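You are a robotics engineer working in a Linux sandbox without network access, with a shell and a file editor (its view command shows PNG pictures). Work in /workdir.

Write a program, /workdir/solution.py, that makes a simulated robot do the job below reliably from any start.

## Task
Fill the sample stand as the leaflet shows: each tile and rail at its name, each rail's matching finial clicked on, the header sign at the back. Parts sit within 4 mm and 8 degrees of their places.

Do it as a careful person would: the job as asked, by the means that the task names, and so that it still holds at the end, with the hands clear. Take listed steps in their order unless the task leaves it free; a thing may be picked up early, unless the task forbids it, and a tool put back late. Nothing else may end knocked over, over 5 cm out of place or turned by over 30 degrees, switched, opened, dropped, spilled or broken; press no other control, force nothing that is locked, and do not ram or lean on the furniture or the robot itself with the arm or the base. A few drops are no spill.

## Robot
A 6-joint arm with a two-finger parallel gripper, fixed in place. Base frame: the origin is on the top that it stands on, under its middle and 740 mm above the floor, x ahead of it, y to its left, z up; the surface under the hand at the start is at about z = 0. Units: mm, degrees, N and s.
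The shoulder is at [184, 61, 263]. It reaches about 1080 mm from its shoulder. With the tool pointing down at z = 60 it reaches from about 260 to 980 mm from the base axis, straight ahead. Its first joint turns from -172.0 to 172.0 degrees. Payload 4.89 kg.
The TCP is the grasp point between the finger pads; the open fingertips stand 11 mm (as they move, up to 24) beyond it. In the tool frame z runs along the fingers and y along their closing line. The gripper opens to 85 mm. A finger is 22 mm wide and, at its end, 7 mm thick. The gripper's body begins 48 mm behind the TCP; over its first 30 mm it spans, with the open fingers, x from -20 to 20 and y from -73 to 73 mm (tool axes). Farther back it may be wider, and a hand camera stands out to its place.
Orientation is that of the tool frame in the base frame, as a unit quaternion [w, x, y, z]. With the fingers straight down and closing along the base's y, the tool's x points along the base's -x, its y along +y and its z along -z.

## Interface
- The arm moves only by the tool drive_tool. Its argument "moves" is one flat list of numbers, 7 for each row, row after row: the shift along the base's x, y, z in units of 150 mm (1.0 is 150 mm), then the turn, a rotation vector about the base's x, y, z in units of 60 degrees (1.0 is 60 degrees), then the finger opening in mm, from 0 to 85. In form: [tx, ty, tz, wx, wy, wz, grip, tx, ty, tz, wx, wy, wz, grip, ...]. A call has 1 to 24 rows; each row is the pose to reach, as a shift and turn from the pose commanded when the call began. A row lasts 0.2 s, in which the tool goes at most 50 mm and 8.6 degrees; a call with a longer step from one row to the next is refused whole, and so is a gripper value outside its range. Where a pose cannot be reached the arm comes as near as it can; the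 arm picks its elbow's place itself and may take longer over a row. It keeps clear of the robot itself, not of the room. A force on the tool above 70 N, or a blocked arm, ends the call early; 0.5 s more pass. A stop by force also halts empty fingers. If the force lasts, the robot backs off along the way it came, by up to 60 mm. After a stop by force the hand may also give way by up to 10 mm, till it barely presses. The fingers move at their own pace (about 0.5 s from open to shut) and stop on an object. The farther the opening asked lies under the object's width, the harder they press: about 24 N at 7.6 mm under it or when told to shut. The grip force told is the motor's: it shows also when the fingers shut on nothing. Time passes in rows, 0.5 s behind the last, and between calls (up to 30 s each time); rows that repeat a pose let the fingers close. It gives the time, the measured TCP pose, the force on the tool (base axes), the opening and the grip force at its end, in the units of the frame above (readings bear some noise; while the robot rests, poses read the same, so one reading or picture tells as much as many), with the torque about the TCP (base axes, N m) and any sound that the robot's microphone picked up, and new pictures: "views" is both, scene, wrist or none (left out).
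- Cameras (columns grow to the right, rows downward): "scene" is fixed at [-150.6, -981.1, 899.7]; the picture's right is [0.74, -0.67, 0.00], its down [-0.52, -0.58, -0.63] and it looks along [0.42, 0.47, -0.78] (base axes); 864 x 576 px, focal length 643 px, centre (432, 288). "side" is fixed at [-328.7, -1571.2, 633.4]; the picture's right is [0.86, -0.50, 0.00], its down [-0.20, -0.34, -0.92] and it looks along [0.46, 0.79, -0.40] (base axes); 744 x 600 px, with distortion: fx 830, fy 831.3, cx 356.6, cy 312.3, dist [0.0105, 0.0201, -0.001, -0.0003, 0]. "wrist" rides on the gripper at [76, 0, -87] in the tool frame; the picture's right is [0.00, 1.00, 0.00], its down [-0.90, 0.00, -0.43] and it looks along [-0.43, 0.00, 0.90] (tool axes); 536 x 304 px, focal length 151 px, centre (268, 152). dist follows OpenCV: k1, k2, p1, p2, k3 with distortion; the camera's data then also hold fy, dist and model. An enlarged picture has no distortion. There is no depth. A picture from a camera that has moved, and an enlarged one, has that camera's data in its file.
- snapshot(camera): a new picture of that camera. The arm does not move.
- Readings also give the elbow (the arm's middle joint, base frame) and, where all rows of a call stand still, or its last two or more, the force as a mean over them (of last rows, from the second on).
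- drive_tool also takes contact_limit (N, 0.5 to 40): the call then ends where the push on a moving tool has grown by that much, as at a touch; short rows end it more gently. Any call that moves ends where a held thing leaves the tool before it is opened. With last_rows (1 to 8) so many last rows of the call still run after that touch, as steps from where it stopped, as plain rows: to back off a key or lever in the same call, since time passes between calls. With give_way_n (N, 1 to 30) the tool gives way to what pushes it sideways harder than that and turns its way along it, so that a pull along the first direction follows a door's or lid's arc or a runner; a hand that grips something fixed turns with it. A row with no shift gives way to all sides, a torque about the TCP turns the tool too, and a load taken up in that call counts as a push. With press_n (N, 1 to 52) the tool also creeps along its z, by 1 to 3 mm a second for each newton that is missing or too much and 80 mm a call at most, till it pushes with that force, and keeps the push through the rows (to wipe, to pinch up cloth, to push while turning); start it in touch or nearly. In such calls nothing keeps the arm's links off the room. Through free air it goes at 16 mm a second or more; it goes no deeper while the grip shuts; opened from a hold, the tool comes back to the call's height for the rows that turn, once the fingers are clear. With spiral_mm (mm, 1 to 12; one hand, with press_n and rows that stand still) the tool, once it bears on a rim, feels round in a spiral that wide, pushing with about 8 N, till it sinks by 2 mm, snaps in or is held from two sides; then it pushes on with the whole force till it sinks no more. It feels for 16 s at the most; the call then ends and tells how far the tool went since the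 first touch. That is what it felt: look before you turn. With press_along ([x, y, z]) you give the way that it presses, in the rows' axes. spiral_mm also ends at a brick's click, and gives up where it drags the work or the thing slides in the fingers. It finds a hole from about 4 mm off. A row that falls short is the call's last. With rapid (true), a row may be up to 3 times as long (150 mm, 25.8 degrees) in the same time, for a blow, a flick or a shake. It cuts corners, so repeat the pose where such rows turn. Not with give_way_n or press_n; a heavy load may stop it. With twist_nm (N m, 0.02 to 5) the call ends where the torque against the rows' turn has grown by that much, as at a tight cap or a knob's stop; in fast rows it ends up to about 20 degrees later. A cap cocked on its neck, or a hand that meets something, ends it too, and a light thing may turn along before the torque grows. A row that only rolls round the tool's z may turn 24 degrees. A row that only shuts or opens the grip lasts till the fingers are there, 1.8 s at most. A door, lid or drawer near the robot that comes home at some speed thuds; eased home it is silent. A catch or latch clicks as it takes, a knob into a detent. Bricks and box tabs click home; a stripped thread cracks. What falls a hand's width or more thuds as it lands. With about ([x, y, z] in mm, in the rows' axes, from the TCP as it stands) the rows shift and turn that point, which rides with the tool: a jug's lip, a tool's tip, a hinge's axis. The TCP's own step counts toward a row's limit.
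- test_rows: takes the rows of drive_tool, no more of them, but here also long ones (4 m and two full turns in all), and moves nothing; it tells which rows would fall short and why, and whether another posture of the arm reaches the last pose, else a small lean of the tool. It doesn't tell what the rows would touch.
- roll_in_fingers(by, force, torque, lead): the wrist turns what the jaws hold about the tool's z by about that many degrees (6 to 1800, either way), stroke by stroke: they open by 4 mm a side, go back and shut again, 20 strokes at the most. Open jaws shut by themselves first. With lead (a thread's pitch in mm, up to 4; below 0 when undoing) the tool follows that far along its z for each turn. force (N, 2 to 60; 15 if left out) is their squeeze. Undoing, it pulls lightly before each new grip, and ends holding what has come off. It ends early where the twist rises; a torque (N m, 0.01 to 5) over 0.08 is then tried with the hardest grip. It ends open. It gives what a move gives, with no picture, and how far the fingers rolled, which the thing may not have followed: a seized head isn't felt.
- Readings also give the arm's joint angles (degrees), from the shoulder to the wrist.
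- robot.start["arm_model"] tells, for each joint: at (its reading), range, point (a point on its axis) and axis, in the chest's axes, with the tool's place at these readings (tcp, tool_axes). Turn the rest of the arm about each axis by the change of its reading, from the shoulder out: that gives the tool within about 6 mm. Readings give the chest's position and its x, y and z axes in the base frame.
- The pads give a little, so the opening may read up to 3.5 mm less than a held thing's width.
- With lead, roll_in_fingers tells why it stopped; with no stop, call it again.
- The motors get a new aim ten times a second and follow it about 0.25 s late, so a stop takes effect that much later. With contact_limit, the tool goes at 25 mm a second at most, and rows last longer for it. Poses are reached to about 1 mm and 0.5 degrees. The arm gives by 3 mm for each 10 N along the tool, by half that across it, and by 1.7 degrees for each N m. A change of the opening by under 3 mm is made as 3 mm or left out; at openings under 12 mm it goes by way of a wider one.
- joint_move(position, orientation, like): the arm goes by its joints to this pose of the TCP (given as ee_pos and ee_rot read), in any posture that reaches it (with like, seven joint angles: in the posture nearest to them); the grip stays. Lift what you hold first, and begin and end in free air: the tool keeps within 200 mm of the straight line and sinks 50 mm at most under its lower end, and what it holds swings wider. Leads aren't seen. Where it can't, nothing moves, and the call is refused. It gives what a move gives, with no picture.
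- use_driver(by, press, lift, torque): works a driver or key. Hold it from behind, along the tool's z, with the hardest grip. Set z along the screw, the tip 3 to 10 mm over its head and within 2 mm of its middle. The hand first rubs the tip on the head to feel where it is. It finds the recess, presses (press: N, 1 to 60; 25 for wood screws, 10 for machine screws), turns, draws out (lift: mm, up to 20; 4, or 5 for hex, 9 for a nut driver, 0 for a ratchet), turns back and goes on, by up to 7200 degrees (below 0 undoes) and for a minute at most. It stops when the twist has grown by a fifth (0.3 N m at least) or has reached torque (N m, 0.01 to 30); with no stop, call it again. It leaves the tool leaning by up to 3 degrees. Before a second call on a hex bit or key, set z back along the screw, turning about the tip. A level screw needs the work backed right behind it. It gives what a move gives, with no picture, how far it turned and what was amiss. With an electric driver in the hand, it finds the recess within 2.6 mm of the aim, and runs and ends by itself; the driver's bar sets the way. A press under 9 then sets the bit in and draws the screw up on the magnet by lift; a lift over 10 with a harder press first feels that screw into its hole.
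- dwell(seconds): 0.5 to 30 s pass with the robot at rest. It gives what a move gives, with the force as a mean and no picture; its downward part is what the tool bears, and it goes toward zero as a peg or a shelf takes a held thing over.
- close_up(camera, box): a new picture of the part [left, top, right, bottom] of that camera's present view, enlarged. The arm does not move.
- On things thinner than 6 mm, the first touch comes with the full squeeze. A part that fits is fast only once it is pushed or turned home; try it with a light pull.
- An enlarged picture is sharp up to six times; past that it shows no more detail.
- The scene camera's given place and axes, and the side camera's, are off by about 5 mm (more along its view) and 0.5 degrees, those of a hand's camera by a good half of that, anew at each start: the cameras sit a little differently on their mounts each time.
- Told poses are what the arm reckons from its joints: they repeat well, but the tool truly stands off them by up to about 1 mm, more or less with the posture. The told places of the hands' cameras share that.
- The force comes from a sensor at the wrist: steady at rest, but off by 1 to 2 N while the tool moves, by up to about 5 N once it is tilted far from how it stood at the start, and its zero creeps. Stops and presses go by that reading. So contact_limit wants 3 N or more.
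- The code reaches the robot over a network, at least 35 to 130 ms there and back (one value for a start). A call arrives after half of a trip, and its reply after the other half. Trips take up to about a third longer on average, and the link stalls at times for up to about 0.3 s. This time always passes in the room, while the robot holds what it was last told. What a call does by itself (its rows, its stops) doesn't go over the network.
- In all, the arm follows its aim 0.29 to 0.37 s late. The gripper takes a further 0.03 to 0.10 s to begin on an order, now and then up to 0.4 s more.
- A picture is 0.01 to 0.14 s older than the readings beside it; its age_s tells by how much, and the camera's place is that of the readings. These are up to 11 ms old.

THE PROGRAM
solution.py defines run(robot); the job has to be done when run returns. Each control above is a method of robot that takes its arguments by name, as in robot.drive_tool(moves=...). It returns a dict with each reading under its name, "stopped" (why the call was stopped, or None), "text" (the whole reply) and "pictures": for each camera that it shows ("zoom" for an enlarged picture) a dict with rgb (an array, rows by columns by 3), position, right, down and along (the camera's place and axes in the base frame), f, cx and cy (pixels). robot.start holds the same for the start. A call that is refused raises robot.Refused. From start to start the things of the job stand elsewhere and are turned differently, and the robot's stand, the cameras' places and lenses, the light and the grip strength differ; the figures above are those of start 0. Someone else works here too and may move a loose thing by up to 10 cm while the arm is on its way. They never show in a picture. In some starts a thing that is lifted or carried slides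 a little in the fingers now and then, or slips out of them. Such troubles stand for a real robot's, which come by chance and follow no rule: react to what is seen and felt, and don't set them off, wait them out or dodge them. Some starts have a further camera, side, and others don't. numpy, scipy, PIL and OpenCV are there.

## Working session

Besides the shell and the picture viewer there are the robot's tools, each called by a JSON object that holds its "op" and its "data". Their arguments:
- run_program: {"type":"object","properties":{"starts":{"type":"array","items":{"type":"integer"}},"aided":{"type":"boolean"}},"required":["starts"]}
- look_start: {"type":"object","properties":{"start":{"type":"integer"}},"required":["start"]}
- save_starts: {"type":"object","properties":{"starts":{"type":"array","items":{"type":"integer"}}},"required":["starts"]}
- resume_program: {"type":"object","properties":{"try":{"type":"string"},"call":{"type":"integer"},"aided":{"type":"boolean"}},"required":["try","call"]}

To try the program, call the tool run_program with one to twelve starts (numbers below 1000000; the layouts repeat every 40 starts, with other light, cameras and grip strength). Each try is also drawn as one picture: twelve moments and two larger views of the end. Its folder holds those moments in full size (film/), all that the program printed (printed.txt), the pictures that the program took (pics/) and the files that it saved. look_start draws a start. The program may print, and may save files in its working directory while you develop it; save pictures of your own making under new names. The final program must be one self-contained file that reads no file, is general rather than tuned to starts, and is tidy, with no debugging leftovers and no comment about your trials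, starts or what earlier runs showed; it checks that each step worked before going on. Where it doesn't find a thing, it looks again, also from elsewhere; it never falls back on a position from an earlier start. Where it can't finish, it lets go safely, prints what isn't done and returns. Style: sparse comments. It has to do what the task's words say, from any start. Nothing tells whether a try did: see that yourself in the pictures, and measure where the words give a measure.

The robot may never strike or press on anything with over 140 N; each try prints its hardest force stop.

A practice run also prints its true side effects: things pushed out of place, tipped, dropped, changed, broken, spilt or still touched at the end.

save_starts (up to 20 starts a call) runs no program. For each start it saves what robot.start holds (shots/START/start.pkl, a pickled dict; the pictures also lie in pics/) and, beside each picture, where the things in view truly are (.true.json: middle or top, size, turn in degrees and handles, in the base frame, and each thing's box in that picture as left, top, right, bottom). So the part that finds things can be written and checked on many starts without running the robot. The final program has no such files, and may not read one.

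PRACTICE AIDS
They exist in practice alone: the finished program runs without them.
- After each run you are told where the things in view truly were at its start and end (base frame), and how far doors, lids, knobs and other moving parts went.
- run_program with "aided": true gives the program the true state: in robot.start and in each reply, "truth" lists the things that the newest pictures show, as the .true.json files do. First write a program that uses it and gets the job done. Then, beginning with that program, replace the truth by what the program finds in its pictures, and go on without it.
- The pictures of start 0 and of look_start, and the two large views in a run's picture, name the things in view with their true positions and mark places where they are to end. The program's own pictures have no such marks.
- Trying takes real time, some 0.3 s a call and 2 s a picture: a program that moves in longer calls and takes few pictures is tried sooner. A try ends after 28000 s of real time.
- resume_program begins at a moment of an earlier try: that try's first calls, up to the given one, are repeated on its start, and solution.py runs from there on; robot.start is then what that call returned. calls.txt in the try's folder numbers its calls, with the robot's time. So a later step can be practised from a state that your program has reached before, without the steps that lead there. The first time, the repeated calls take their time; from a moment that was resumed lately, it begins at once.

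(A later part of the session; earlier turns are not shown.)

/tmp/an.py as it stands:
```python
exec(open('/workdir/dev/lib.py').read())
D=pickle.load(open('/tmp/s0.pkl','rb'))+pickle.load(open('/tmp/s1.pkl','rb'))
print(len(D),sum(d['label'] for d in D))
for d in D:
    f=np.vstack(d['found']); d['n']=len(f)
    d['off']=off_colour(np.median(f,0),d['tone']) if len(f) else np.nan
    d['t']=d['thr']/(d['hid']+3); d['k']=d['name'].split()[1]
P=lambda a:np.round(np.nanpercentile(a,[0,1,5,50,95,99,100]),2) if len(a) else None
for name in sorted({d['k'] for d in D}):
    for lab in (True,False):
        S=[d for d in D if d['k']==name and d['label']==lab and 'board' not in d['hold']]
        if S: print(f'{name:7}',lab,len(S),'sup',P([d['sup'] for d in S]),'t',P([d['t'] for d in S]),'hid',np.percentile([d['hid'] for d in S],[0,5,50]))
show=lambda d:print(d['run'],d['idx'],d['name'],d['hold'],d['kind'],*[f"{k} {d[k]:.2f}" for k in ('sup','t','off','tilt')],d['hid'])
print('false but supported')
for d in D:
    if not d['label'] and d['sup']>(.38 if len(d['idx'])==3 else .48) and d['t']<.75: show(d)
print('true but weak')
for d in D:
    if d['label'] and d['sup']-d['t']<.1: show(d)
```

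```bash
cd /workdir; cat >> /tmp/an.py <<'E'
print('====')
D=[d for d in D if '017_' not in d['run'] and '014_start79' not in d['run']]
for n in (1,2,3):
  for name in sorted({d['k'] for d in D}):
    for lab in (True,False):
        S=[d for d in D if d['k']==name and d['label']==lab and len(d['idx'])==n]
        if S: print(n,f'{name:7}',lab,len(S),'sup',P([d['sup'] for d in S]),'margin',P([d['sup']-d['t'] for d in S]))
for d in D:
    if 'board' in d['hold']: print(d['label'],end=' '); show(d)
E
python /tmp/an.py | sed -n '/====/,$p' | cut -c1-150 | head -70; grep -n "blue tile" runs/026_start81/trace.txt | tail -8 | cut -c1-200
```

```text
====
1 finial  True 155 sup [0.59 0.63 0.71 0.85 0.92 0.94 0.95] margin [0.25 0.29 0.37 0.61 0.73 0.75 0.76]
1 finial  False 26 sup [0.08 0.08 0.09 0.26 0.39 0.39 0.39] margin [-0.61 -0.6  -0.55 -0.26  0.01  0.02  0.03]
1 rail    True 165 sup [0.6  0.67 0.81 0.91 0.95 0.95 0.96] margin [0.29 0.36 0.48 0.7  0.85 0.9  0.92]
1 rail    False 222 sup [0.06 0.07 0.1  0.19 0.3  0.34 0.44] margin [-0.76 -0.75 -0.72 -0.63 -0.26 -0.14 -0.06]
1 sign    True 87 sup [0.64 0.74 0.77 0.92 0.95 0.95 0.95] margin [0.27 0.34 0.35 0.62 0.79 0.81 0.83]
1 sign    False 60 sup [0.   0.   0.   0.12 0.74 0.8  0.81] margin [-0.91 -0.9  -0.89 -0.21  0.57  0.65  0.67]
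1 tile    True 324 sup [0.62 0.71 0.77 0.9  0.94 0.94 0.94] margin [0.2  0.29 0.43 0.66 0.87 0.9  0.92]
1 tile    False 348 sup [0.05 0.16 0.27 0.36 0.5  0.57 0.71] margin [-0.76 -0.63 -0.59 -0.49 -0.13  0.21  0.53]
2 finial  True 194 sup [0.36 0.42 0.48 0.61 0.71 0.74 0.76] margin [0.03 0.11 0.21 0.38 0.48 0.52 0.56]
2 rail    True 18 sup [0.54 0.54 0.57 0.76 0.84 0.85 0.85] margin [0.13 0.13 0.17 0.37 0.51 0.52 0.52]
2 rail    False 4 sup [0.12 0.12 0.12 0.14 0.24 0.26 0.26] margin [-0.7  -0.7  -0.7  -0.68 -0.54 -0.53 -0.52]
2 sign    True 59 sup [0.6  0.62 0.69 0.82 0.9  0.92 0.94] margin [0.38 0.39 0.44 0.62 0.71 0.73 0.75]
2 sign    False 13 sup [0.06 0.07 0.1  0.29 0.39 0.39 0.39] margin [-0.91 -0.89 -0.82 -0.32  0.15  0.16  0.16]
2 tile    True 430 sup [0.53 0.61 0.69 0.85 0.93 0.95 0.96] margin [0.14 0.27 0.35 0.57 0.74 0.81 0.86]
2 tile    False 2 sup [0.31 0.31 0.31 0.38 0.44 0.44 0.44] margin [-0.48 -0.48 -0.47 -0.3  -0.13 -0.12 -0.12]
3 finial  True 15 sup [0.69 0.69 0.69 0.78 0.85 0.85 0.85] margin [0.47 0.48 0.5  0.61 0.68 0.71 0.72]
3 finial  False 10 sup [0.18 0.18 0.18 0.2  0.25 0.26 0.26] margin [-0.47 -0.46 -0.41 -0.13 -0.1  -0.1  -0.1 ]
3 rail    False 4 sup [0.13 0.13 0.13 0.15 0.16 0.16 0.16] margin [-0.7  -0.69 -0.66 -0.44 -0.3  -0.28 -0.28]
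3 sign    False 3 sup [0.14 0.15 0.17 0.45 0.45 0.45 0.45] margin [-0.47 -0.46 -0.42  0.04  0.08  0.09  0.09]
3 tile    False 15 sup [0.12 0.12 0.16 0.25 0.33 0.34 0.34] margin [-0.61 -0.59 -0.49  0.09  0.23  0.25  0.25]
True 026_start157 [31] header sign tile board real sup 0.84 t 0.20 off 0.15 tilt 3.40 7
True 026_start157 [45] green tile tile board real sup 0.77 t 0.57 off 0.58 tilt 0.40 4
False 026_start157 [71] brass rail rail board real sup 0.18 t 0.82 off 1.12 tilt 1.06 14
True /026_start80 [48] yellow tile tile board real sup 0.91 t 0.00 off 0.02 tilt 0.62 0
True /026_start81 [25] header sign tile board real sup 0.95 t 0.30 off 0.08 tilt 1.34 7
False /026_start81 [274] brass rail rail board real sup 0.24 t 0.79 off 1.51 tilt 3.65 11
False /026_start81 [318] blue tile tile board real sup 0.30 t 0.43 off 0.85 tilt 3.48 4
False /026_start81 [319, 320, 321] blue tile tile board real sup 0.12 t 0.00 off 0.84 tilt 1.45 1
True /026_start82 [25] header sign tile board real sup 0.95 t 0.40 off 0.05 tilt 1.39 7
False /026_start82 [47] red tile tile board real sup 0.19 t 0.75 off 2.23 tilt 0.57 9
True /026_start82 [77] brass rail rail board real sup 0.73 t 0.14 off 0.03 tilt 0.51 11
False /026_start83 [47] nickel rail rail board real sup 0.12 t 0.80 off 0.12 tilt 1.58 12
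False /026_start84 [23] header sign tile board real sup 0.00 t 0.00 off 0.32 tilt 0.46 7
False /026_start84 [30] header sign tile board real sup 0.00 t 0.00 off 0.34 tilt 0.31 7
False /026_start84 [37] header sign tile board real sup 0.02 t 0.00 off 0.31 tilt 0.36 7
False /026_start84 [44] header sign tile board real sup 0.00 t 0.00 off 0.32 tilt 1.07 7
False /026_start84 [51] header sign tile board real sup 0.00 t 0.30 off 0.30 tilt 1.31 7
False /026_start84 [58] header sign tile board real sup 0.00 t 0.30 off 0.32 tilt 0.30 7
False /026_start84 [65] header sign tile board real sup 0.01 t 0.40 off 0.27 tilt 0.63 7
False /026_start84 [72] header sign tile board real sup 0.00 t 0.00 off 0.29 tilt 1.11 7
False /026_start84 [79] header sign tile board real sup 0.00 t 0.60 off 0.27 tilt 1.46 7
False /026_start84 [86] header sign tile board real sup 0.01 t 0.00 off 0.31 tilt 0.67 7
False /026_start84 [93] header sign tile board real sup 0.00 t 0.60 off 0.31 tilt 1.06 7
False /026_start84 [254] blue tile tile board real sup 0.36 t 0.50 off 0.62 tilt 3.71 3
False /026_start84 [255, 256, 257] blue tile tile board real sup 0.22 t 0.00 off 0.59 tilt 4.66 1
True /026_start85 [25] header sign tile board real sup 0.94 t 0.39 off 0.04 tilt 0.18 25
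True /026_start85 [31] yellow tile tile board real sup 0.86 t 0.00 off 0.01 tilt 0.10 0
False /026_start85 [41] green tile tile board real sup 0.32 t 0.00 off 1.33 tilt 0.69 0
False /026_start85 [42, 43, 44] green tile tile board real sup 0.17 t 0.62 off 1.32 tilt 1.01 31
True /026_start86 [73] copper rail rail board real sup 0.86 t 0.24 off 0.05 tilt 0.52 14
True /026_start86 [79] brass rail rail board real sup 0.87 t 0.14 off 0.05 tilt 0.58 11
False /026_start87 [30] header sign tile board real sup 0.56 t 0.56 off 0.43 tilt 5.71 6
True /026_start87 [85] copper rail rail board real sup 0.60 t 0.24 off 0.03 tilt 0.44 14
False /026_start87 [87] copper rail rail board real sup 0.10 t 0.82 off 1.24 tilt 0.30 14
True /026_start88 [43] header sign tile board real sup 0.88 t 0.40 off 0.06 tilt 0.02 7
True /026_start88 [44] header sign tile board real sup 0.88 t 0.40 off 0.04 tilt 0.01 7
True /026_start88 [45] header sign tile board real sup 0.88 t 0.30 off 0.07 tilt 0.01 7
True /026_start88 [46] header sign tile board real sup 0.88 t 0.30 off 0.05 tilt 0.01 7
True /026_start88 [47] header sign tile board real sup 0.88 t 0.30 off 0.06 tilt 0.01 7
True /026_start88 [52] header sign tile board real sup 0.91 t 0.15 off 0.29 tilt 0.13 38
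True /026_start88 [53] header sign tile board real sup 0.88 t 0.40 off 0.05 tilt 0.02 7
True /026_start88 [54] header sign tile board real sup 0.88 t 0.50 off 0.05 tilt 0.01 7
True /026_start88 [55] header sign tile board real sup 0.88 t 0.30 off 0.05 tilt 0.01 7
False /026_start88 [102] nickel rail rail board real sup 0.20 t 0.82 off 0.13 tilt 1.18 14
False /026_start88 [124] brass rail rail board real sup 0.23 t 0.80 off 1.48 tilt 3.15 12
True /026_start88 [168] header sign tile board real sup 0.92 t 0.50 off 0.06 tilt 0.01 11
True /026_start88 [169] header sign tile board real sup 0.92 t 0.57 off 0.05 tilt 0.03 11
True /026_start88 [170] header sign tile board real sup 0.92 t 0.57 off 0.07 tilt 0.03 11
True /026_start88 [171] header sign tile board real sup 0.92 t 0.57 off 0.07 tilt 0.04 11
1001:[2557]  fit sight blue tile v[335, 336] 0.69 d[-1.23 -0.11  7.02] [-0.02 -0.02  0.03]
1002:[2557]  fit sight blue tile v[335, 336] 0.70 d[-1.35 -0.09 14.08] [-0.11  0.06 -0.05]
1003:[2557]  fit sight blue tile v[335, 336] 0.52 d[ 0.88 -0.7  -8.32] [-0.28  1.   -1.17]
1004:[2557] sight blue tile True over seat [-2.09 -0.45 43.62] yaw -0.0 up [0.5 0.1] 1.00 lean [-0.14 29.98  0.  ] roll 154
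1007:[2563]  fit sits blue tile v[337] 0.89 d[ 0.03 -0.29  0.14] [-0.53  0.39  0.18]
1008:[2563] sits blue tile stand True [ 0.03 -0.29  0.  ] yaw 0.2 up [0.39 0.53] 1.00 TRUE [645.0, -249.0, 46.0] yaw 0.0 tilt 0
1017:[2579]  fit sits blue tile v[338, 339] 0.91 d[ 0.09  0.05 -0.63] [-0.82 -0.11 -0.18]
1018:[2579] sits blue tile stand True [0.09 0.05 0.  ] yaw -0.2 up [-0.1   0.82] 1.00 TRUE [645.0, -249.0, 46.0] yaw 0.0 tilt 0
```

```bash
cd /workdir; grep -n "" runs/026_start81/trace.txt | sed -n '/plan black tile/,$p' | head -60 | cut -c1-190
```

```text
163:[577] plan black tile to stand width (8, 22) tcp in part [ 0.   -0.   75.18] [-0.  0. -1.] lean [-0.11  0.14  0.  ] roll -37 room 25.0
164:[583]  fit fetch black tile v[62] 0.76 d[-1.36 -1.17  0.26] [-0.11 -0.04  0.01]
165:[588] fetched black tile o 8.1
166:[596]  fit sight stand v[63] 0.89 d[-0.27 -0.03  0.14] [-0.01  0.03  0.02]
167:[596]  fit scene_view stand v[64] 0.53 d[-7.14  2.29 -4.45] [-0.1   0.02 -0.16]
168:[596]  fit sight black tile v[63] 0.86 d[-3.   -0.12 -3.19] [0.09 1.53 0.31]
169:[596] sight black tile True over seat [-2.97  0.51 39.85] yaw 0.1 up [ 1.74 -0.11] 1.00 lean [-0.19  0.05  0.  ] roll -43
170:[599]   stop: stopped in row 9: the force on the tool changed by as much a [ 574.5 -305.3  124.1] F [1.4 0.  0.7] o 8.1
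171:[600]   stop: stopped in row 3: the force on the tool changed by as much a [ 574.9 -305.2  123.7] F [ 1.3 -0.1 -0.2] o 8.1
172:[617] FEEL [ 576.1 -303.5  121.2] [ 1.58 -0.13  6.4 ] the tool went since the first touch: [1.1, 1.8, -2.2]
173:[617] sunk to 8.6
174:[617]  fit sight stand v[65] 0.81 d[ 0.02 -0.04  0.  ] [0.01 0.02 0.03]
175:[617]  fit scene_view stand v[66] 0.66 d[-7.22  2.4  -4.51] [-0.09  0.03 -0.2 ]
176:[617]  fit sight black tile v[65] 0.92 d[-2.5  -0.12  2.2 ] [-0.01  0.46  0.07]
177:[617] sight black tile True over seat [-3.95 -0.94 10.76] yaw 0.5 up [ 0.28 -0.39] 1.00 lean [-0.58  1.83  0.  ] roll -43
178:[624]  fit sight stand v[67] 0.83 d[-0.06 -0.2  -0.14] [ 0.01 -0.01 -0.01]
179:[624]  fit scene_view stand v[68] 0.56 d[-7.16  2.63 -4.49] [-0.1   0.   -0.19]
180:[624]  fit sight black tile v[67] 0.85 d[ 0.41 -0.14 -0.17] [-0.04  0.1   0.2 ]
181:[624] sight black tile True over seat [ 0.47 -0.26 42.71] yaw -0.2 up [ 0.06 -0.1 ] 1.00 lean [-0.16  2.04  0.  ] roll -43
182:[627]   stop: stopped in row 11: the force on the tool changed by as much  [ 573.7 -305.2  121.2] F [0.7 0.6 0.6] o 8.1
183:[628]   stop: stopped in row 3: the force on the tool changed by as much a [ 574.1 -305.3  120.9] F [1.  0.2 0.5] o 8.1
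184:[646] FEEL [ 575.  -305.2  119.8] [2.33 0.06 6.51] the tool went since the first touch: [1.0, -0.2, -1.4]
185:[646] sunk to 9.3
186:[646]  fit sight stand v[69] 0.85 d[-0.12  0.35  0.11] [0.01 0.03 0.03]
187:[646]  fit scene_view stand v[70] 0.66 d[-7.01  2.26 -4.54] [-0.1  -0.01 -0.22]
188:[646]  fit sight black tile v[69] 0.90 d[-0.41 -0.07  2.46] [-0.14 -0.56  0.05]
189:[646] sight black tile True over seat [-1.82 -0.31 11.62] yaw -0.7 up [-0.88  0.43] 1.00 lean [ 0.14  2.52 -0.  ] roll -42
190:[652]  fit sight stand v[71] 0.81 d[-0.09 -0.19 -0.04] [-0.   -0.   -0.01]
191:[652]  fit scene_view stand v[72] 0.56 d[-6.98  2.49 -4.53] [-0.1   0.03 -0.21]
192:[652]  fit sight black tile v[71] 0.84 d[ 3.56 -0.08 -0.57] [ 0.02 -2.54  0.17]
193:[652] sight black tile True over seat [ 4.37  0.29 42.63] yaw -0.0 up [-2.97  0.14] 1.00 lean [-0.19  1.74  0.  ] roll -43
194:[655]   stop: stopped in row 10: the force on the tool changed by as much  [ 572.3 -304.9  120.9] F [ 1.1  0.4 -0.2] o 8.1
195:[656]   stop: stopped in row 3: the force on the tool changed by as much a [ 572.8 -305.4  120.1] F [ 1.2 -0.4 -0.8] o 8.1
196:[674] FEEL [ 573.4 -305.1  118.6] [2.34 0.26 6.5 ] the tool went since the first touch: [0.9, -0.3, -1.6]
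197:[674] sunk to 10.0
198:[674]  fit sight stand v[73] 0.88 d[ 0.07 -0.06 -0.08] [0.01 0.   0.02]
199:[674]  fit scene_view stand v[74] 0.61 d[-6.94  2.49 -4.25] [-0.12  0.02 -0.23]
200:[674]  fit sight black tile v[73] 0.78 d[-1.   -0.17  2.88] [-0.46 -0.1  -0.18]
201:[674] sight black tile True over seat [-2.35  0.24 12.97] yaw 0.4 up [0.12 0.3 ] 1.00 lean [-0.46 -1.15  0.  ] roll -44
202:[680]  fit sight stand v[75] 0.85 d[0.1  0.18 0.02] [-0.01  0.01 -0.03]
203:[680]  fit scene_view stand v[76] 0.54 d[-7.05  2.27 -4.19] [-0.11  0.03 -0.21]
204:[680]  fit sight black tile v[75] 0.79 d[2.75 0.15 2.  ] [ 0.09 -2.05 -0.28]
205:[680] sight black tile True over seat [ 3.01 -0.33 44.83] yaw -0.3 up [-2.27 -0.24] 1.00 lean [-0.77 -0.95  0.  ] roll -43
206:[683]   stop: stopped in row 9: the force on the tool changed by as much a [ 571.4 -304.   119.4] F [ 1.6 -0.1  0.4] o 8.1
207:[684]   stop: stopped in row 3: the force on the tool changed by as much a [ 571.9 -304.2  118.6] F [ 1.5 -0.2 -0.1] o 8.1
208:[701] FEEL [ 574.2 -304.9  117.1] [ 2.21 -0.07  6.72] the tool went since the first touch: [2.2, -0.9, -1.4]
209:[701] sunk to 13.5
210:[701]  fit sight stand v[77] 0.84 d[-0.08 -0.34  0.02] [-0.01  0.01 -0.03]
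211:[701]  fit scene_view stand v[78] 0.60 d[-6.89  2.6  -4.19] [-0.1  -0.01 -0.18]
212:[701]  fit sight black tile v[77] 0.83 d[-0.68 -0.02 -0.45] [-0.08 -0.09 -0.02]
213:[701] sight black tile True over seat [-3.48  0.36 13.07] yaw -1.3 up [-0.06  0.32] 1.00 lean [-0.39 -3.09  0.  ] roll -43
214:[709]  fit sight stand v[79] 0.86 d[0.09 0.32 0.14] [-0.02  0.02  0.02]
215:[709]  fit scene_view stand v[80] 0.52 d[-6.95  2.14 -4.1 ] [-0.12  0.01 -0.17]
216:[709]  fit sight black tile v[79] 0.73 d[ 1.47  0.03 -3.3 ] [ 0.08 -0.26 -0.05]
217:[709]  fit sight black tile v[79] 0.85 d[ 6.81  0.36 -6.03] [ 0.32 -5.87 -0.33]
218:[709]  fit sight black tile v[79] 0.77 d[6.35 0.36 0.7 ] [ 0.32 -5.63 -0.24]
219:[709]  fit sight black tile v[79] 0.80 d[5.18 0.36 7.27] [ 0.3  -4.48 -0.19]
220:[709]  fit sight black tile v[79] 0.77 d[7.01 0.27 7.65] [ 0.28 -5.49  0.15]
221:[709] sight black tile True over seat [ 6.38 -0.08 37.7 ] yaw -0.3 up [-5.93 -0.44] 0.99 lean [-0.75 -3.23  0.  ] roll -44
222:[716]  fit sight stand v[81] 0.85 d[-0.23 -0.16 -0.03] [ 0.    0.01 -0.  ]
```

```bash
cd /workdir; wc -l src/*.py; cat src/a_geometry.py
```

```text
  437 src/a_geometry.py
  424 src/b_vision.py
  156 src/c_arm.py
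  404 src/d_bench.py
  469 src/e_job.py
 1890 total
"""Fill the sample stand: header sign, tiles, rails, then finials, in the leaflet's order.

Things are found by fitting their edges in the pictures. Poses are 4 x 4 matrices; mm, degrees, N.
"""
import collections
import contextlib
import functools
import heapq
import itertools
import operator
import re

import cv2
import numpy as np
from scipy.optimize import linear_sum_assignment
from scipy.spatial.transform import Rotation

UP = np.array([0., 0., 1.])
first = operator.itemgetter(0)


class Trouble(Exception):
    """A step did not work."""


# ---------------------------------------------------------------- poses

def frame(place=(0, 0, 0), turn=(0, 0, 0)):
    pose = np.eye(4)
    pose[:3, :3] = Rotation.from_rotvec(turn, degrees=True).as_matrix()
    pose[:3, 3] = place
    return pose


def flat(x, y, yaw, z=0):
    return frame((x, y, z), (0, 0, yaw))


def hand(place, heading, lean=0):
    """Tool pose: fingers down, camera behind them as seen along heading, tips leaned forward."""
    return frame(place, (0, 0, heading)) @ frame(turn=(0, 180 - lean, 0))


def inv(pose):
    return np.linalg.inv(pose)


def apply(pose, points):
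    return np.asarray(points, float) @ pose[:3, :3].T + pose[:3, 3]


def raised(pose, height):
    return frame((0, 0, height)) @ pose


def at_least(pose, height):
    return raised(pose, max(0, height - pose[2, 3]))


def backed(pose, distance):
    return pose @ frame((0, 0, -distance))


def turn_of(pose):
    return Rotation.from_matrix(pose[:3, :3]).as_rotvec(degrees=True)


def yaw_of(pose):
    return np.degrees(np.arctan2(pose[1, 0], pose[0, 0]))


def wrap(angle):
    return (angle + 180) % 360 - 180


def norm(v):
    return np.linalg.norm(v, axis=-1)


def unit(v):
    return v / np.maximum(norm(v), 1e-9)[..., None]


def angle(a, b):
    return np.degrees(np.arccos(np.clip(unit(a) @ unit(b), -1, 1)))


def swing(a, b):
    """The least turn that takes direction a to direction b."""
    return unit(np.cross(a, b)) * angle(a, b)


def blend(a, b, share):
    pose = frame(turn=share * turn_of(b @ inv(a))) @ a
    pose[:3, 3] = a[:3, 3] + share * (b - a)[:3, 3]
    return pose


def subdivide(path, step, turn):
    """The path after its first pose, in pieces of at most step mm and turn degrees."""
    poses = []
    for a, b in zip(path, path[1:]):
        count = int(max(norm((b - a)[:3, 3]) / step, norm(turn_of(b @ inv(a))) / turn)) + 1
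        poses += [blend(a, b, (i + 1) / count) for i in range(count)]
    return poses


def grid(*axes):
    return np.stack(np.meshgrid(*axes, indexing='ij'), -1).reshape(-1, len(axes)).astype(float)


# ---------------------------------------------------------------- shapes

def line(a, b, step=5.):
    """Edge samples: rows of point and tangent."""
    a, b = np.array(a, float), np.array(b, float)
    count = max(3, int(norm(b - a) / step))
    share = (np.arange(count)[:, None] + 1) / (count + 1)
    return np.hstack([a + share * (b - a), np.tile(unit(b - a), (count, 1))])


def rectangle(x0, x1, y0, y1, z, step=5.):
    corners = [(x0, y0, z), (x1, y0, z), (x1, y1, z), (x0, y1, z)]
    return np.vstack([line(corners[i - 1], corners[i], step) for i in range(4)])


def circle(centre, radius, count=24, axis=UP):
    a = unit(np.cross(axis, [1, 0, 0] if abs(axis[0]) < .8 else [0, 1, 0]))
    b = np.cross(axis, a)
    t = np.linspace(0, 2 * np.pi, count, endpoint=False)[:, None]
    return np.hstack([centre + radius * (np.cos(t) * a + np.sin(t) * b), np.cos(t) * b - np.sin(t) * a])


def box(x0, x1, y0, y1, z0, z1, rounding=0):
    """A solid: middle, half sizes, and a radius that is added all round."""
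    return [(x0 + x1) / 2, (y0 + y1) / 2, (z0 + z1) / 2,
            abs(x1 - x0) / 2, abs(y1 - y0) / 2, abs(z1 - z0) / 2, rounding]


def entry(starts, rays, solids):
    """How many times its length each ray goes before it meets the solids; infinite where it misses them."""
    half = solids[:, 3:6] + .85 * solids[:, 6:] - .3
    rays = np.where(abs(rays) < 1e-6, 1e-6, rays)[:, None]
    offset = solids[:, :3] - starts[..., None, :]
    a, b = (offset - half) / rays, (offset + half) / rays
    enter, leave = np.minimum(a, b).max(2), np.maximum(a, b).min(2)
    return np.where(leave > np.maximum(enter, 0), enter, np.inf).min(1)


def shaded(points, eye, solids):
    """Which points the solids hide from the eye."""
    return entry(points, eye - points, solids) < 1


def gap(points, solids):
    """Each point's distance from the solids; below 0 inside."""
    out = abs(points[:, None] - solids[:, :3]) - solids[:, 3:6]
    return (norm(np.maximum(out, 0)) + np.minimum(out.max(2), 0) - solids[:, 6]).min(1)


def bounds(solids):
    half = solids[:, 3:6] + solids[:, 6:]
    return (solids[:, :3] - half).min(0), (solids[:, :3] + half).max(0)


def patch(colour, xs, ys, z):
    points = grid(xs, ys, [z])
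    return np.hstack([points, np.tile(colour, (len(points), 1))])


WOOD, PAPER, TABLE = (200, 150, 80), (205, 200, 190), (140, 140, 135)
FOAM, FELT, SHADE, SLATE = (82, 80, 88), (55, 80, 60), (120, 115, 105), (30, 36, 45)


def table_round(x, y):
    xs, ys = np.linspace(-x, x, 8), np.linspace(-y, y, 6)
    return [patch(TABLE, xs, [-y - 16, y + 16], 0), patch(TABLE, [-x - 14, x + 14], ys, 0)]


class Block:
    """Boxes with fixed edges, and coloured patches to spot them by."""

    def __init__(self, solids, lines=(), patches=()):
        self.solids = np.array(solids, float)
        self.lines = np.vstack(lines) if lines else np.zeros((0, 6))
        self.patches = np.vstack(patches) if patches else None
        self.middle, self.hull = np.zeros(3), self.lines[:, :3]

    def edges(self, eye):
        return self.lines[~shaded(self.lines[:, :3], eye, self.solids)]


class Plate:
    """A tile or the sign: x across, y through, z up from the middle of its foot; the top corners are round."""

    def __init__(self, width, thickness, height, corner, bevel):
        self.width, self.thickness, self.height, self.bevel = width, thickness, height, bevel
        self.middle = np.array([0, 0, height / 2])
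        self.solids = np.array([box(-width / 2, width / 2, -thickness / 2, thickness / 2, 0, height)])
        self.core = grid(np.linspace(-.4, .4, 6) * width, [0], np.linspace(.1, .9, 7) * height)
        self.hull = self.middle + grid(np.linspace(-.5, .5, width // 14 + 2) * width, [-thickness / 2, thickness / 2],
                                       np.linspace(-.5, .5, 6) * height)
        self.corners = [(self.middle + [x * (width / 2 - r), 0, z * (height / 2 - r)], r)
                        for x, z, r in ((1, 1, corner), (-1, 1, corner), (-1, -1, bevel), (1, -1, bevel))]
        rim = []
        for i, (centre, r) in enumerate(self.corners):
            for t in np.radians(90 * i + np.array([15, 45, 75, 90])):
                out = np.array([np.cos(t), 0, np.sin(t)])
                rim.append([*centre + (r - bevel) * out, *out])
            following, next_r = self.corners[(i + 1) % 4]
            rim += [[*p[:3], *out] for p in line(rim[-1][:3], following + (next_r - bevel) * out, 3.5)]
        self.rim, self.out = np.hsplit(np.array(rim), 2)

    def edges(self, eye):
        """The outline: where the line of sight grazes the rounded borders of the two faces."""
        found = []
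        across = np.array([0., 1., 0.])
        reach = (self.thickness / 2 - self.bevel) * across
        for side in (-1, 1):
            spine = self.rim + side * reach
            sight = eye - spine
            wall, face = (sight * self.out).sum(1), side * sight[:, 1]
            grazed = (wall > self.bevel) != (face > self.bevel)
            bulge = unit(abs(face)[:, None] * self.out + side * abs(wall)[:, None] * across)
            found.append(np.hstack([spine + self.bevel * bulge, np.cross(self.out, across)])[grazed])
        for (centre, r), sign in itertools.product(self.corners, (-1, 1)):
            sight = (eye - centre)[[0, 2]]
            t = np.arctan2(sight[1], sight[0]) + sign * np.arccos(min(1, r / norm(sight)))
            out = np.array([np.cos(t), 0, np.sin(t)])
            if (out * (centre - self.middle) >= 0).all():
                found.append(line(centre + r * out - reach, centre + r * out + reach, .7))
        return np.vstack(found)


class Turned:
    """A rail or finial: drums (radius, from z, to z) and perhaps a ball (radius, z) on one axis."""

    def __init__(self, drums, ball, solids):
        self.drums, self.ball, self.solids = drums, ball, np.array(solids, float)
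        self.width = self.thickness = 2 * (ball or drums[0])[0]
        self.height = 2 * ball[1] if ball else drums[0][2]
        self.middle = np.array([0, 0, self.height / 2])
        rings = [(r, z) for r, z0, z1 in drums for z in np.linspace(z0, z1, int(z1 - z0) // 16 + 2)]
        if ball:
            rings += [(ball[0] * np.cos(t), ball[1] + ball[0] * np.sin(t)) for t in np.linspace(-1.5, 1.5, 7)]
        self.hull = np.vstack([circle((0, 0, z), r, 8)[:, :3] for r, z in rings])
        self.core = self.middle + (grid(*[np.linspace(-6, 6, 4)] * 3) if ball else
                                   grid([-4, 4], [-4, 4], np.linspace(-35, 35, 10)))

    def inside(self, points):
        radius, z = norm(points[..., :2]), points[..., 2]
        within = norm(points - self.middle) < self.ball[0] - .15 if self.ball else np.zeros(z.shape, bool)
        for r, z0, z1 in self.drums:
            within |= (radius < r - .15) & (z > z0 + .15) & (z < z1 - .15)
        return within

    def edges(self, eye):
        found = []
        for r, z0, z1 in self.drums:
            found += [circle((0, 0, z), r, int(8 + 2 * r)) for z in (z0, z1)]
            if norm(eye[:2]) > r:
                for sign in (-1, 1):
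                    t = np.arctan2(eye[1], eye[0]) + sign * np.arccos(r / norm(eye[:2]))
                    x, y = r * np.cos(t), r * np.sin(t)
                    found.append(line((x, y, z0), (x, y, z1), 3))
        if self.ball:
            r, sight = self.ball[0], eye - self.middle
            sine = r / norm(sight)
            found.append(circle(self.middle + unit(sight) * r * sine, r * np.sqrt(1 - sine ** 2), 48, unit(sight)))
        found = np.vstack(found)
        steps = np.array([0, 1, 2, 3.5, 5, 7, 10, 13, 17, 21, 26])[:, None, None]
        return found[~self.inside(found[:, :3] + steps * unit(eye - found[:, :3])).any(0)]


TILE = Plate(54, 8, 72, 8, 1.1)
SIGN = Plate(180, 5, 75, 8, .8)
RAIL = Turned([(10, 0, 80), (4, 80, 89.3)], None,
              [box(0, 0, 0, 0, 10, 70, 10), box(-8, 8, -8, 8, 0, 80), box(0, 0, 0, 0, 80, 86, 4)])
BALL = Turned([], (13.5, 18.5), [box(0, 0, 0, 0, 18.5, 18.5, 13.5)])
FINIAL = Turned([(12, .2, 3.9), (8, 3.9, 7.7)], (13.5, 18.5),
                [box(0, 0, 0, 0, 18.5, 18.5, 13.5), box(-9, 9, -9, 9, 2, 2, 2)])

# Sockets: where a part's foot rests, in its holder's frame (x along, y to the back), and their depth.
SIGN_SEAT = (-55, 60, 74)
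TILE_SEATS = [(x, y, z) for y, z in ((4, 34), (-51, 10)) for x in (15, -55, -125)]
RAIL_SEATS = [(115, y, 10) for y in (54, 0, -54)]
SIGN_BERTH = (0, 100, 11)
TILE_BERTHS = [(x, y, 11) for x in (-48, 48) for y in (-75, -15, 45)]
RAIL_BERTHS = [(x, 50, 11) for x in (-55, 0, 55)]
FINIAL_SEAT = (0, 0, 80)
DEPTH = {SIGN: 16, TILE: 16, RAIL: 24, FINIAL: 10}
SPINS = {SIGN: [0, 180], TILE: [0, 180], RAIL: range(0, 360, 15), FINIAL: range(0, 360, 15)}

# In the order of the leaflet's steps, which is also that of the seats.
ENAMELS = {'yellow': (200, 150, 25), 'black': (28, 28, 30), 'green': (45, 95, 60),
           'cream': (205, 190, 150), 'red': (150, 35, 35), 'blue': (50, 75, 125)}
METALS = {'nickel': (130, 128, 122), 'copper': (150, 75, 45), 'brass': (150, 115, 35)}

STAND = Block(
    [box(-165, 55, -85, -30, 0, 26), box(-165, 55, -30, 25, 0, 50),
     box(-165, 55, 25, 85, 0, 90), box(55, 165, -85, 85, 0, 34)],
    [line((-165, -85, 26), (55, -85, 26), 8), line((-165, -85, 26), (-165, -30, 26)),
     line((-165, -30, 50), (55, -30, 50), 8), line((-165, -30, 50), (-165, 25, 50)),
     line((55, -30, 50), (55, 25, 50)), rectangle(-165, 55, 25, 85, 90, 8),
     line((55, -85, 34), (165, -85, 34)), line((165, -85, 34), (165, 85, 34)),
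     line((55, 85, 34), (165, 85, 34)), rectangle(-145.6, 35.6, 56.9, 63.1, 90)]
    + [rectangle(x - 27.6, x + 27.6, y - 4.6, y + 4.6, z + 16) for x, y, z in TILE_SEATS]
    + [circle((x, y, 34), 10.4) for x, y, _ in RAIL_SEATS],
    [patch(WOOD, np.linspace(-155, 45, 7), [36, 76], 90), patch(WOOD, [136, 156], np.linspace(-75, 75, 6), 34),
     patch(WOOD, [75, 100], [-76, -27, 27], 34), patch(PAPER, np.linspace(-150, 40, 8), [-72], 26),
     patch(PAPER, np.linspace(-150, 40, 8), [-17], 50), patch(WOOD, np.linspace(-150, 40, 5), [-38], 26)]
    + table_round(165, 85))

TILE_BOARD = Block(
    [box(-110, 110, -130, 130, 0, 9), box(-100, 100, -100, 120, 0, 27)],
    [rectangle(-110, 110, -130, 130, 8.8, 8), rectangle(-100, 100, -100, 120, 27, 8)],
    [patch(FOAM, [-92, 0, 92], np.linspace(-90, 110, 7), 27), patch(FOAM, [-48, 48], [-92, -45, 15, 75], 27),
     patch(FELT, np.linspace(-95, 95, 12), [-116], 9)] + table_round(110, 130))

RAIL_BOARD = Block(
    [box(-95, 95, -95, 95, 0, 9), box(-85, 85, 20, 80, 0, 29)],
    [rectangle(-95, 95, -95, 95, 8.8, 7), rectangle(-85, 85, 20, 80, 29)]
    + [circle((x, y, 29), 11, 16) for x, y, _ in RAIL_BERTHS],
    [patch(FELT, np.linspace(-80, 80, 6), [-80, -50, -20, 5], 9),
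     patch(FOAM, [-77, -28, 28, 77], [29, 50, 71], 29)] + table_round(95, 95))

HOLDERS = STAND, TILE_BOARD, RAIL_BOARD
BERTHS = {TILE_BOARD: np.array([box(x - 28, x + 28, y - 5, y + 5, z, 27) for x, y, z in TILE_BERTHS]
                               + [box(-91, 91, 97, 103, 11, 27)]),
          RAIL_BOARD: np.array([box(x, x, y, y, z, 29, 11) for x, y, z in RAIL_BERTHS])}

# The leaflet's frame lies under the middle of its lower edge; the sheet leans back.
SHEET = frame((0, 0, 5.5), (60, 0, 0))
SHEET_CORNERS = apply(SHEET, [(-210, 0, 0), (210, 0, 0), (210, 300, 0), (-210, 300, 0)])
LEAFLET = Block(
    [box(-210, 210, .57 * z + 7, 193, 0, z + 15) for z in range(0, 265, 15)],
    [line(SHEET_CORNERS[i - 1], SHEET_CORNERS[i], 10) for i in range(4)],
    [np.hstack([apply(SHEET, p[:, :3]), p[:, 3:]]) for p in (
        patch(PAPER, np.linspace(-195, 195, 9), [15, 140, 288], 0), patch(PAPER, [-198, 198], [50, 100, 190, 240], 0),
        patch(SHADE, np.linspace(-195, 195, 9), [-18, 318], 0), patch(SHADE, [-228, 228], np.linspace(20, 280, 7), 0))])

WALL = Block([box(-2000, 2000, 350, 2000, 0, 900)])  # behind the stand, and square to the robot

SHOULDER = np.array([60., 0., 263.])
ROBOT = Block([box(-110, 160, -205, 140, 62, 102), box(60, 60, 0, 0, 160, 280, 70),
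               box(-85, -85, -160, -160, 100, 900, 40), box(-70, 100, -110, 80, 0, 62)])


def fingertip(opening):
    """How far the fingertips stand beyond the TCP."""
    return np.sqrt(57.5 ** 2 - (opening / 2 - 5.5) ** 2) - 33.3


def gripper(opening):
    """The hand's solids in the tool frame; the camera comes last."""
    h, tip = opening / 2, fingertip(opening)
    solids = []
    for s in (-1, 1):
        solids += [box(-11, 11, s * h, s * (h + 7.5), tip - 38, tip),
                   box(-8, 8, s * (h + 7), s * (h + 14), tip - 38, tip - 6),
                   box(-17, 17, s * (h + 1), s * (h + 22), tip - 50, tip - 37),
                   box(-17, 17, s * (h + 1), s * (h + 33), tip - 60, tip - 44),
                   box(-18, 18, s * (.6 * h + 1), s * (.6 * h + 47), tip - 73, tip - 58),
                   box(-20, 20, s * 4, s * (63 + .25 * h), -98, tip - 71)]
    return np.array(solids + [box(-20, 20, -30, 30, -80, -50), box(-40, 40, -42, 42, -200, -72),
                              box(-52, 52, -52, 52, -300, -200), box(-62, -30, -20, 20, -122, -74),
                              box(40, 96, -16, 16, -125, -82)])


def skin(solids):
    """Points on the solids' faces, closest together on the small ones."""
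    points = []
    for solid in solids:
        half = solid[3:6] + solid[6]
        step = np.clip(np.sort(half)[1] / 2, 4, 12)
        lattice = grid(*[np.linspace(-1, 1, int(np.ceil(2 * h / step)) + 1) for h in half])
        points.append(solid[:3] + half * lattice[abs(lattice).max(1) == 1])
    return np.vstack(points)


@functools.cache
def hand_skin(opening):
    return skin(gripper(opening))


class Thing:
    """Something with a pose; it rides along with its holder, if it has one."""

    def __init__(self, name, shape, local=None, holder=None):
        self.name, self.shape, self.local, self.holder = name, shape, local, holder
        self.tone = self.seat = self.berth = self.last_seen = None
        self.missed = []  # where it was tried for in vain

    @property
    def pose(self):
        return self.holder.pose @ self.local if self.holder else self.local

    @pose.setter
    def pose(self, pose):
        self.local = inv(self.holder.pose) @ pose if self.holder else pose

    @property
    def middle(self):
        return apply(self.pose, self.shape.middle)

    @property
    def corners(self):
        return apply(self.pose, grid(*zip(self.shape.hull.min(0), self.shape.hull.max(0))))

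    @property
    def hull(self):
        return apply(self.pose, self.shape.hull)

    def attach(self, holder):
        pose, self.holder = self.pose, holder
        self.pose = pose


def gaps(points, things, most=25.):
    """Each point's distance from the things and the table, counted up to most."""
    least = np.minimum(points[:, 2], most)
    for thing in things:
        low, high = bounds(thing.shape.solids)
        local = apply(inv(thing.pose), points)
        near = ((local > low - most) & (local < high + most)).all(1)
        least[near] = np.minimum(least[near], gap(local[near], thing.shape.solids))
    return least


def relief(spots, things, radius):
    """The lowest places over the spots at which a ball of about this radius has room."""
    points = np.c_[spots[:, :2], np.full(len(spots), float(radius))]
    crowded = np.ones(len(points), bool)
    for _ in range(55):
        crowded[crowded] = gaps(points[crowded], things, radius) < radius - 1.5
        points[crowded, 2] += 3
    return points
```

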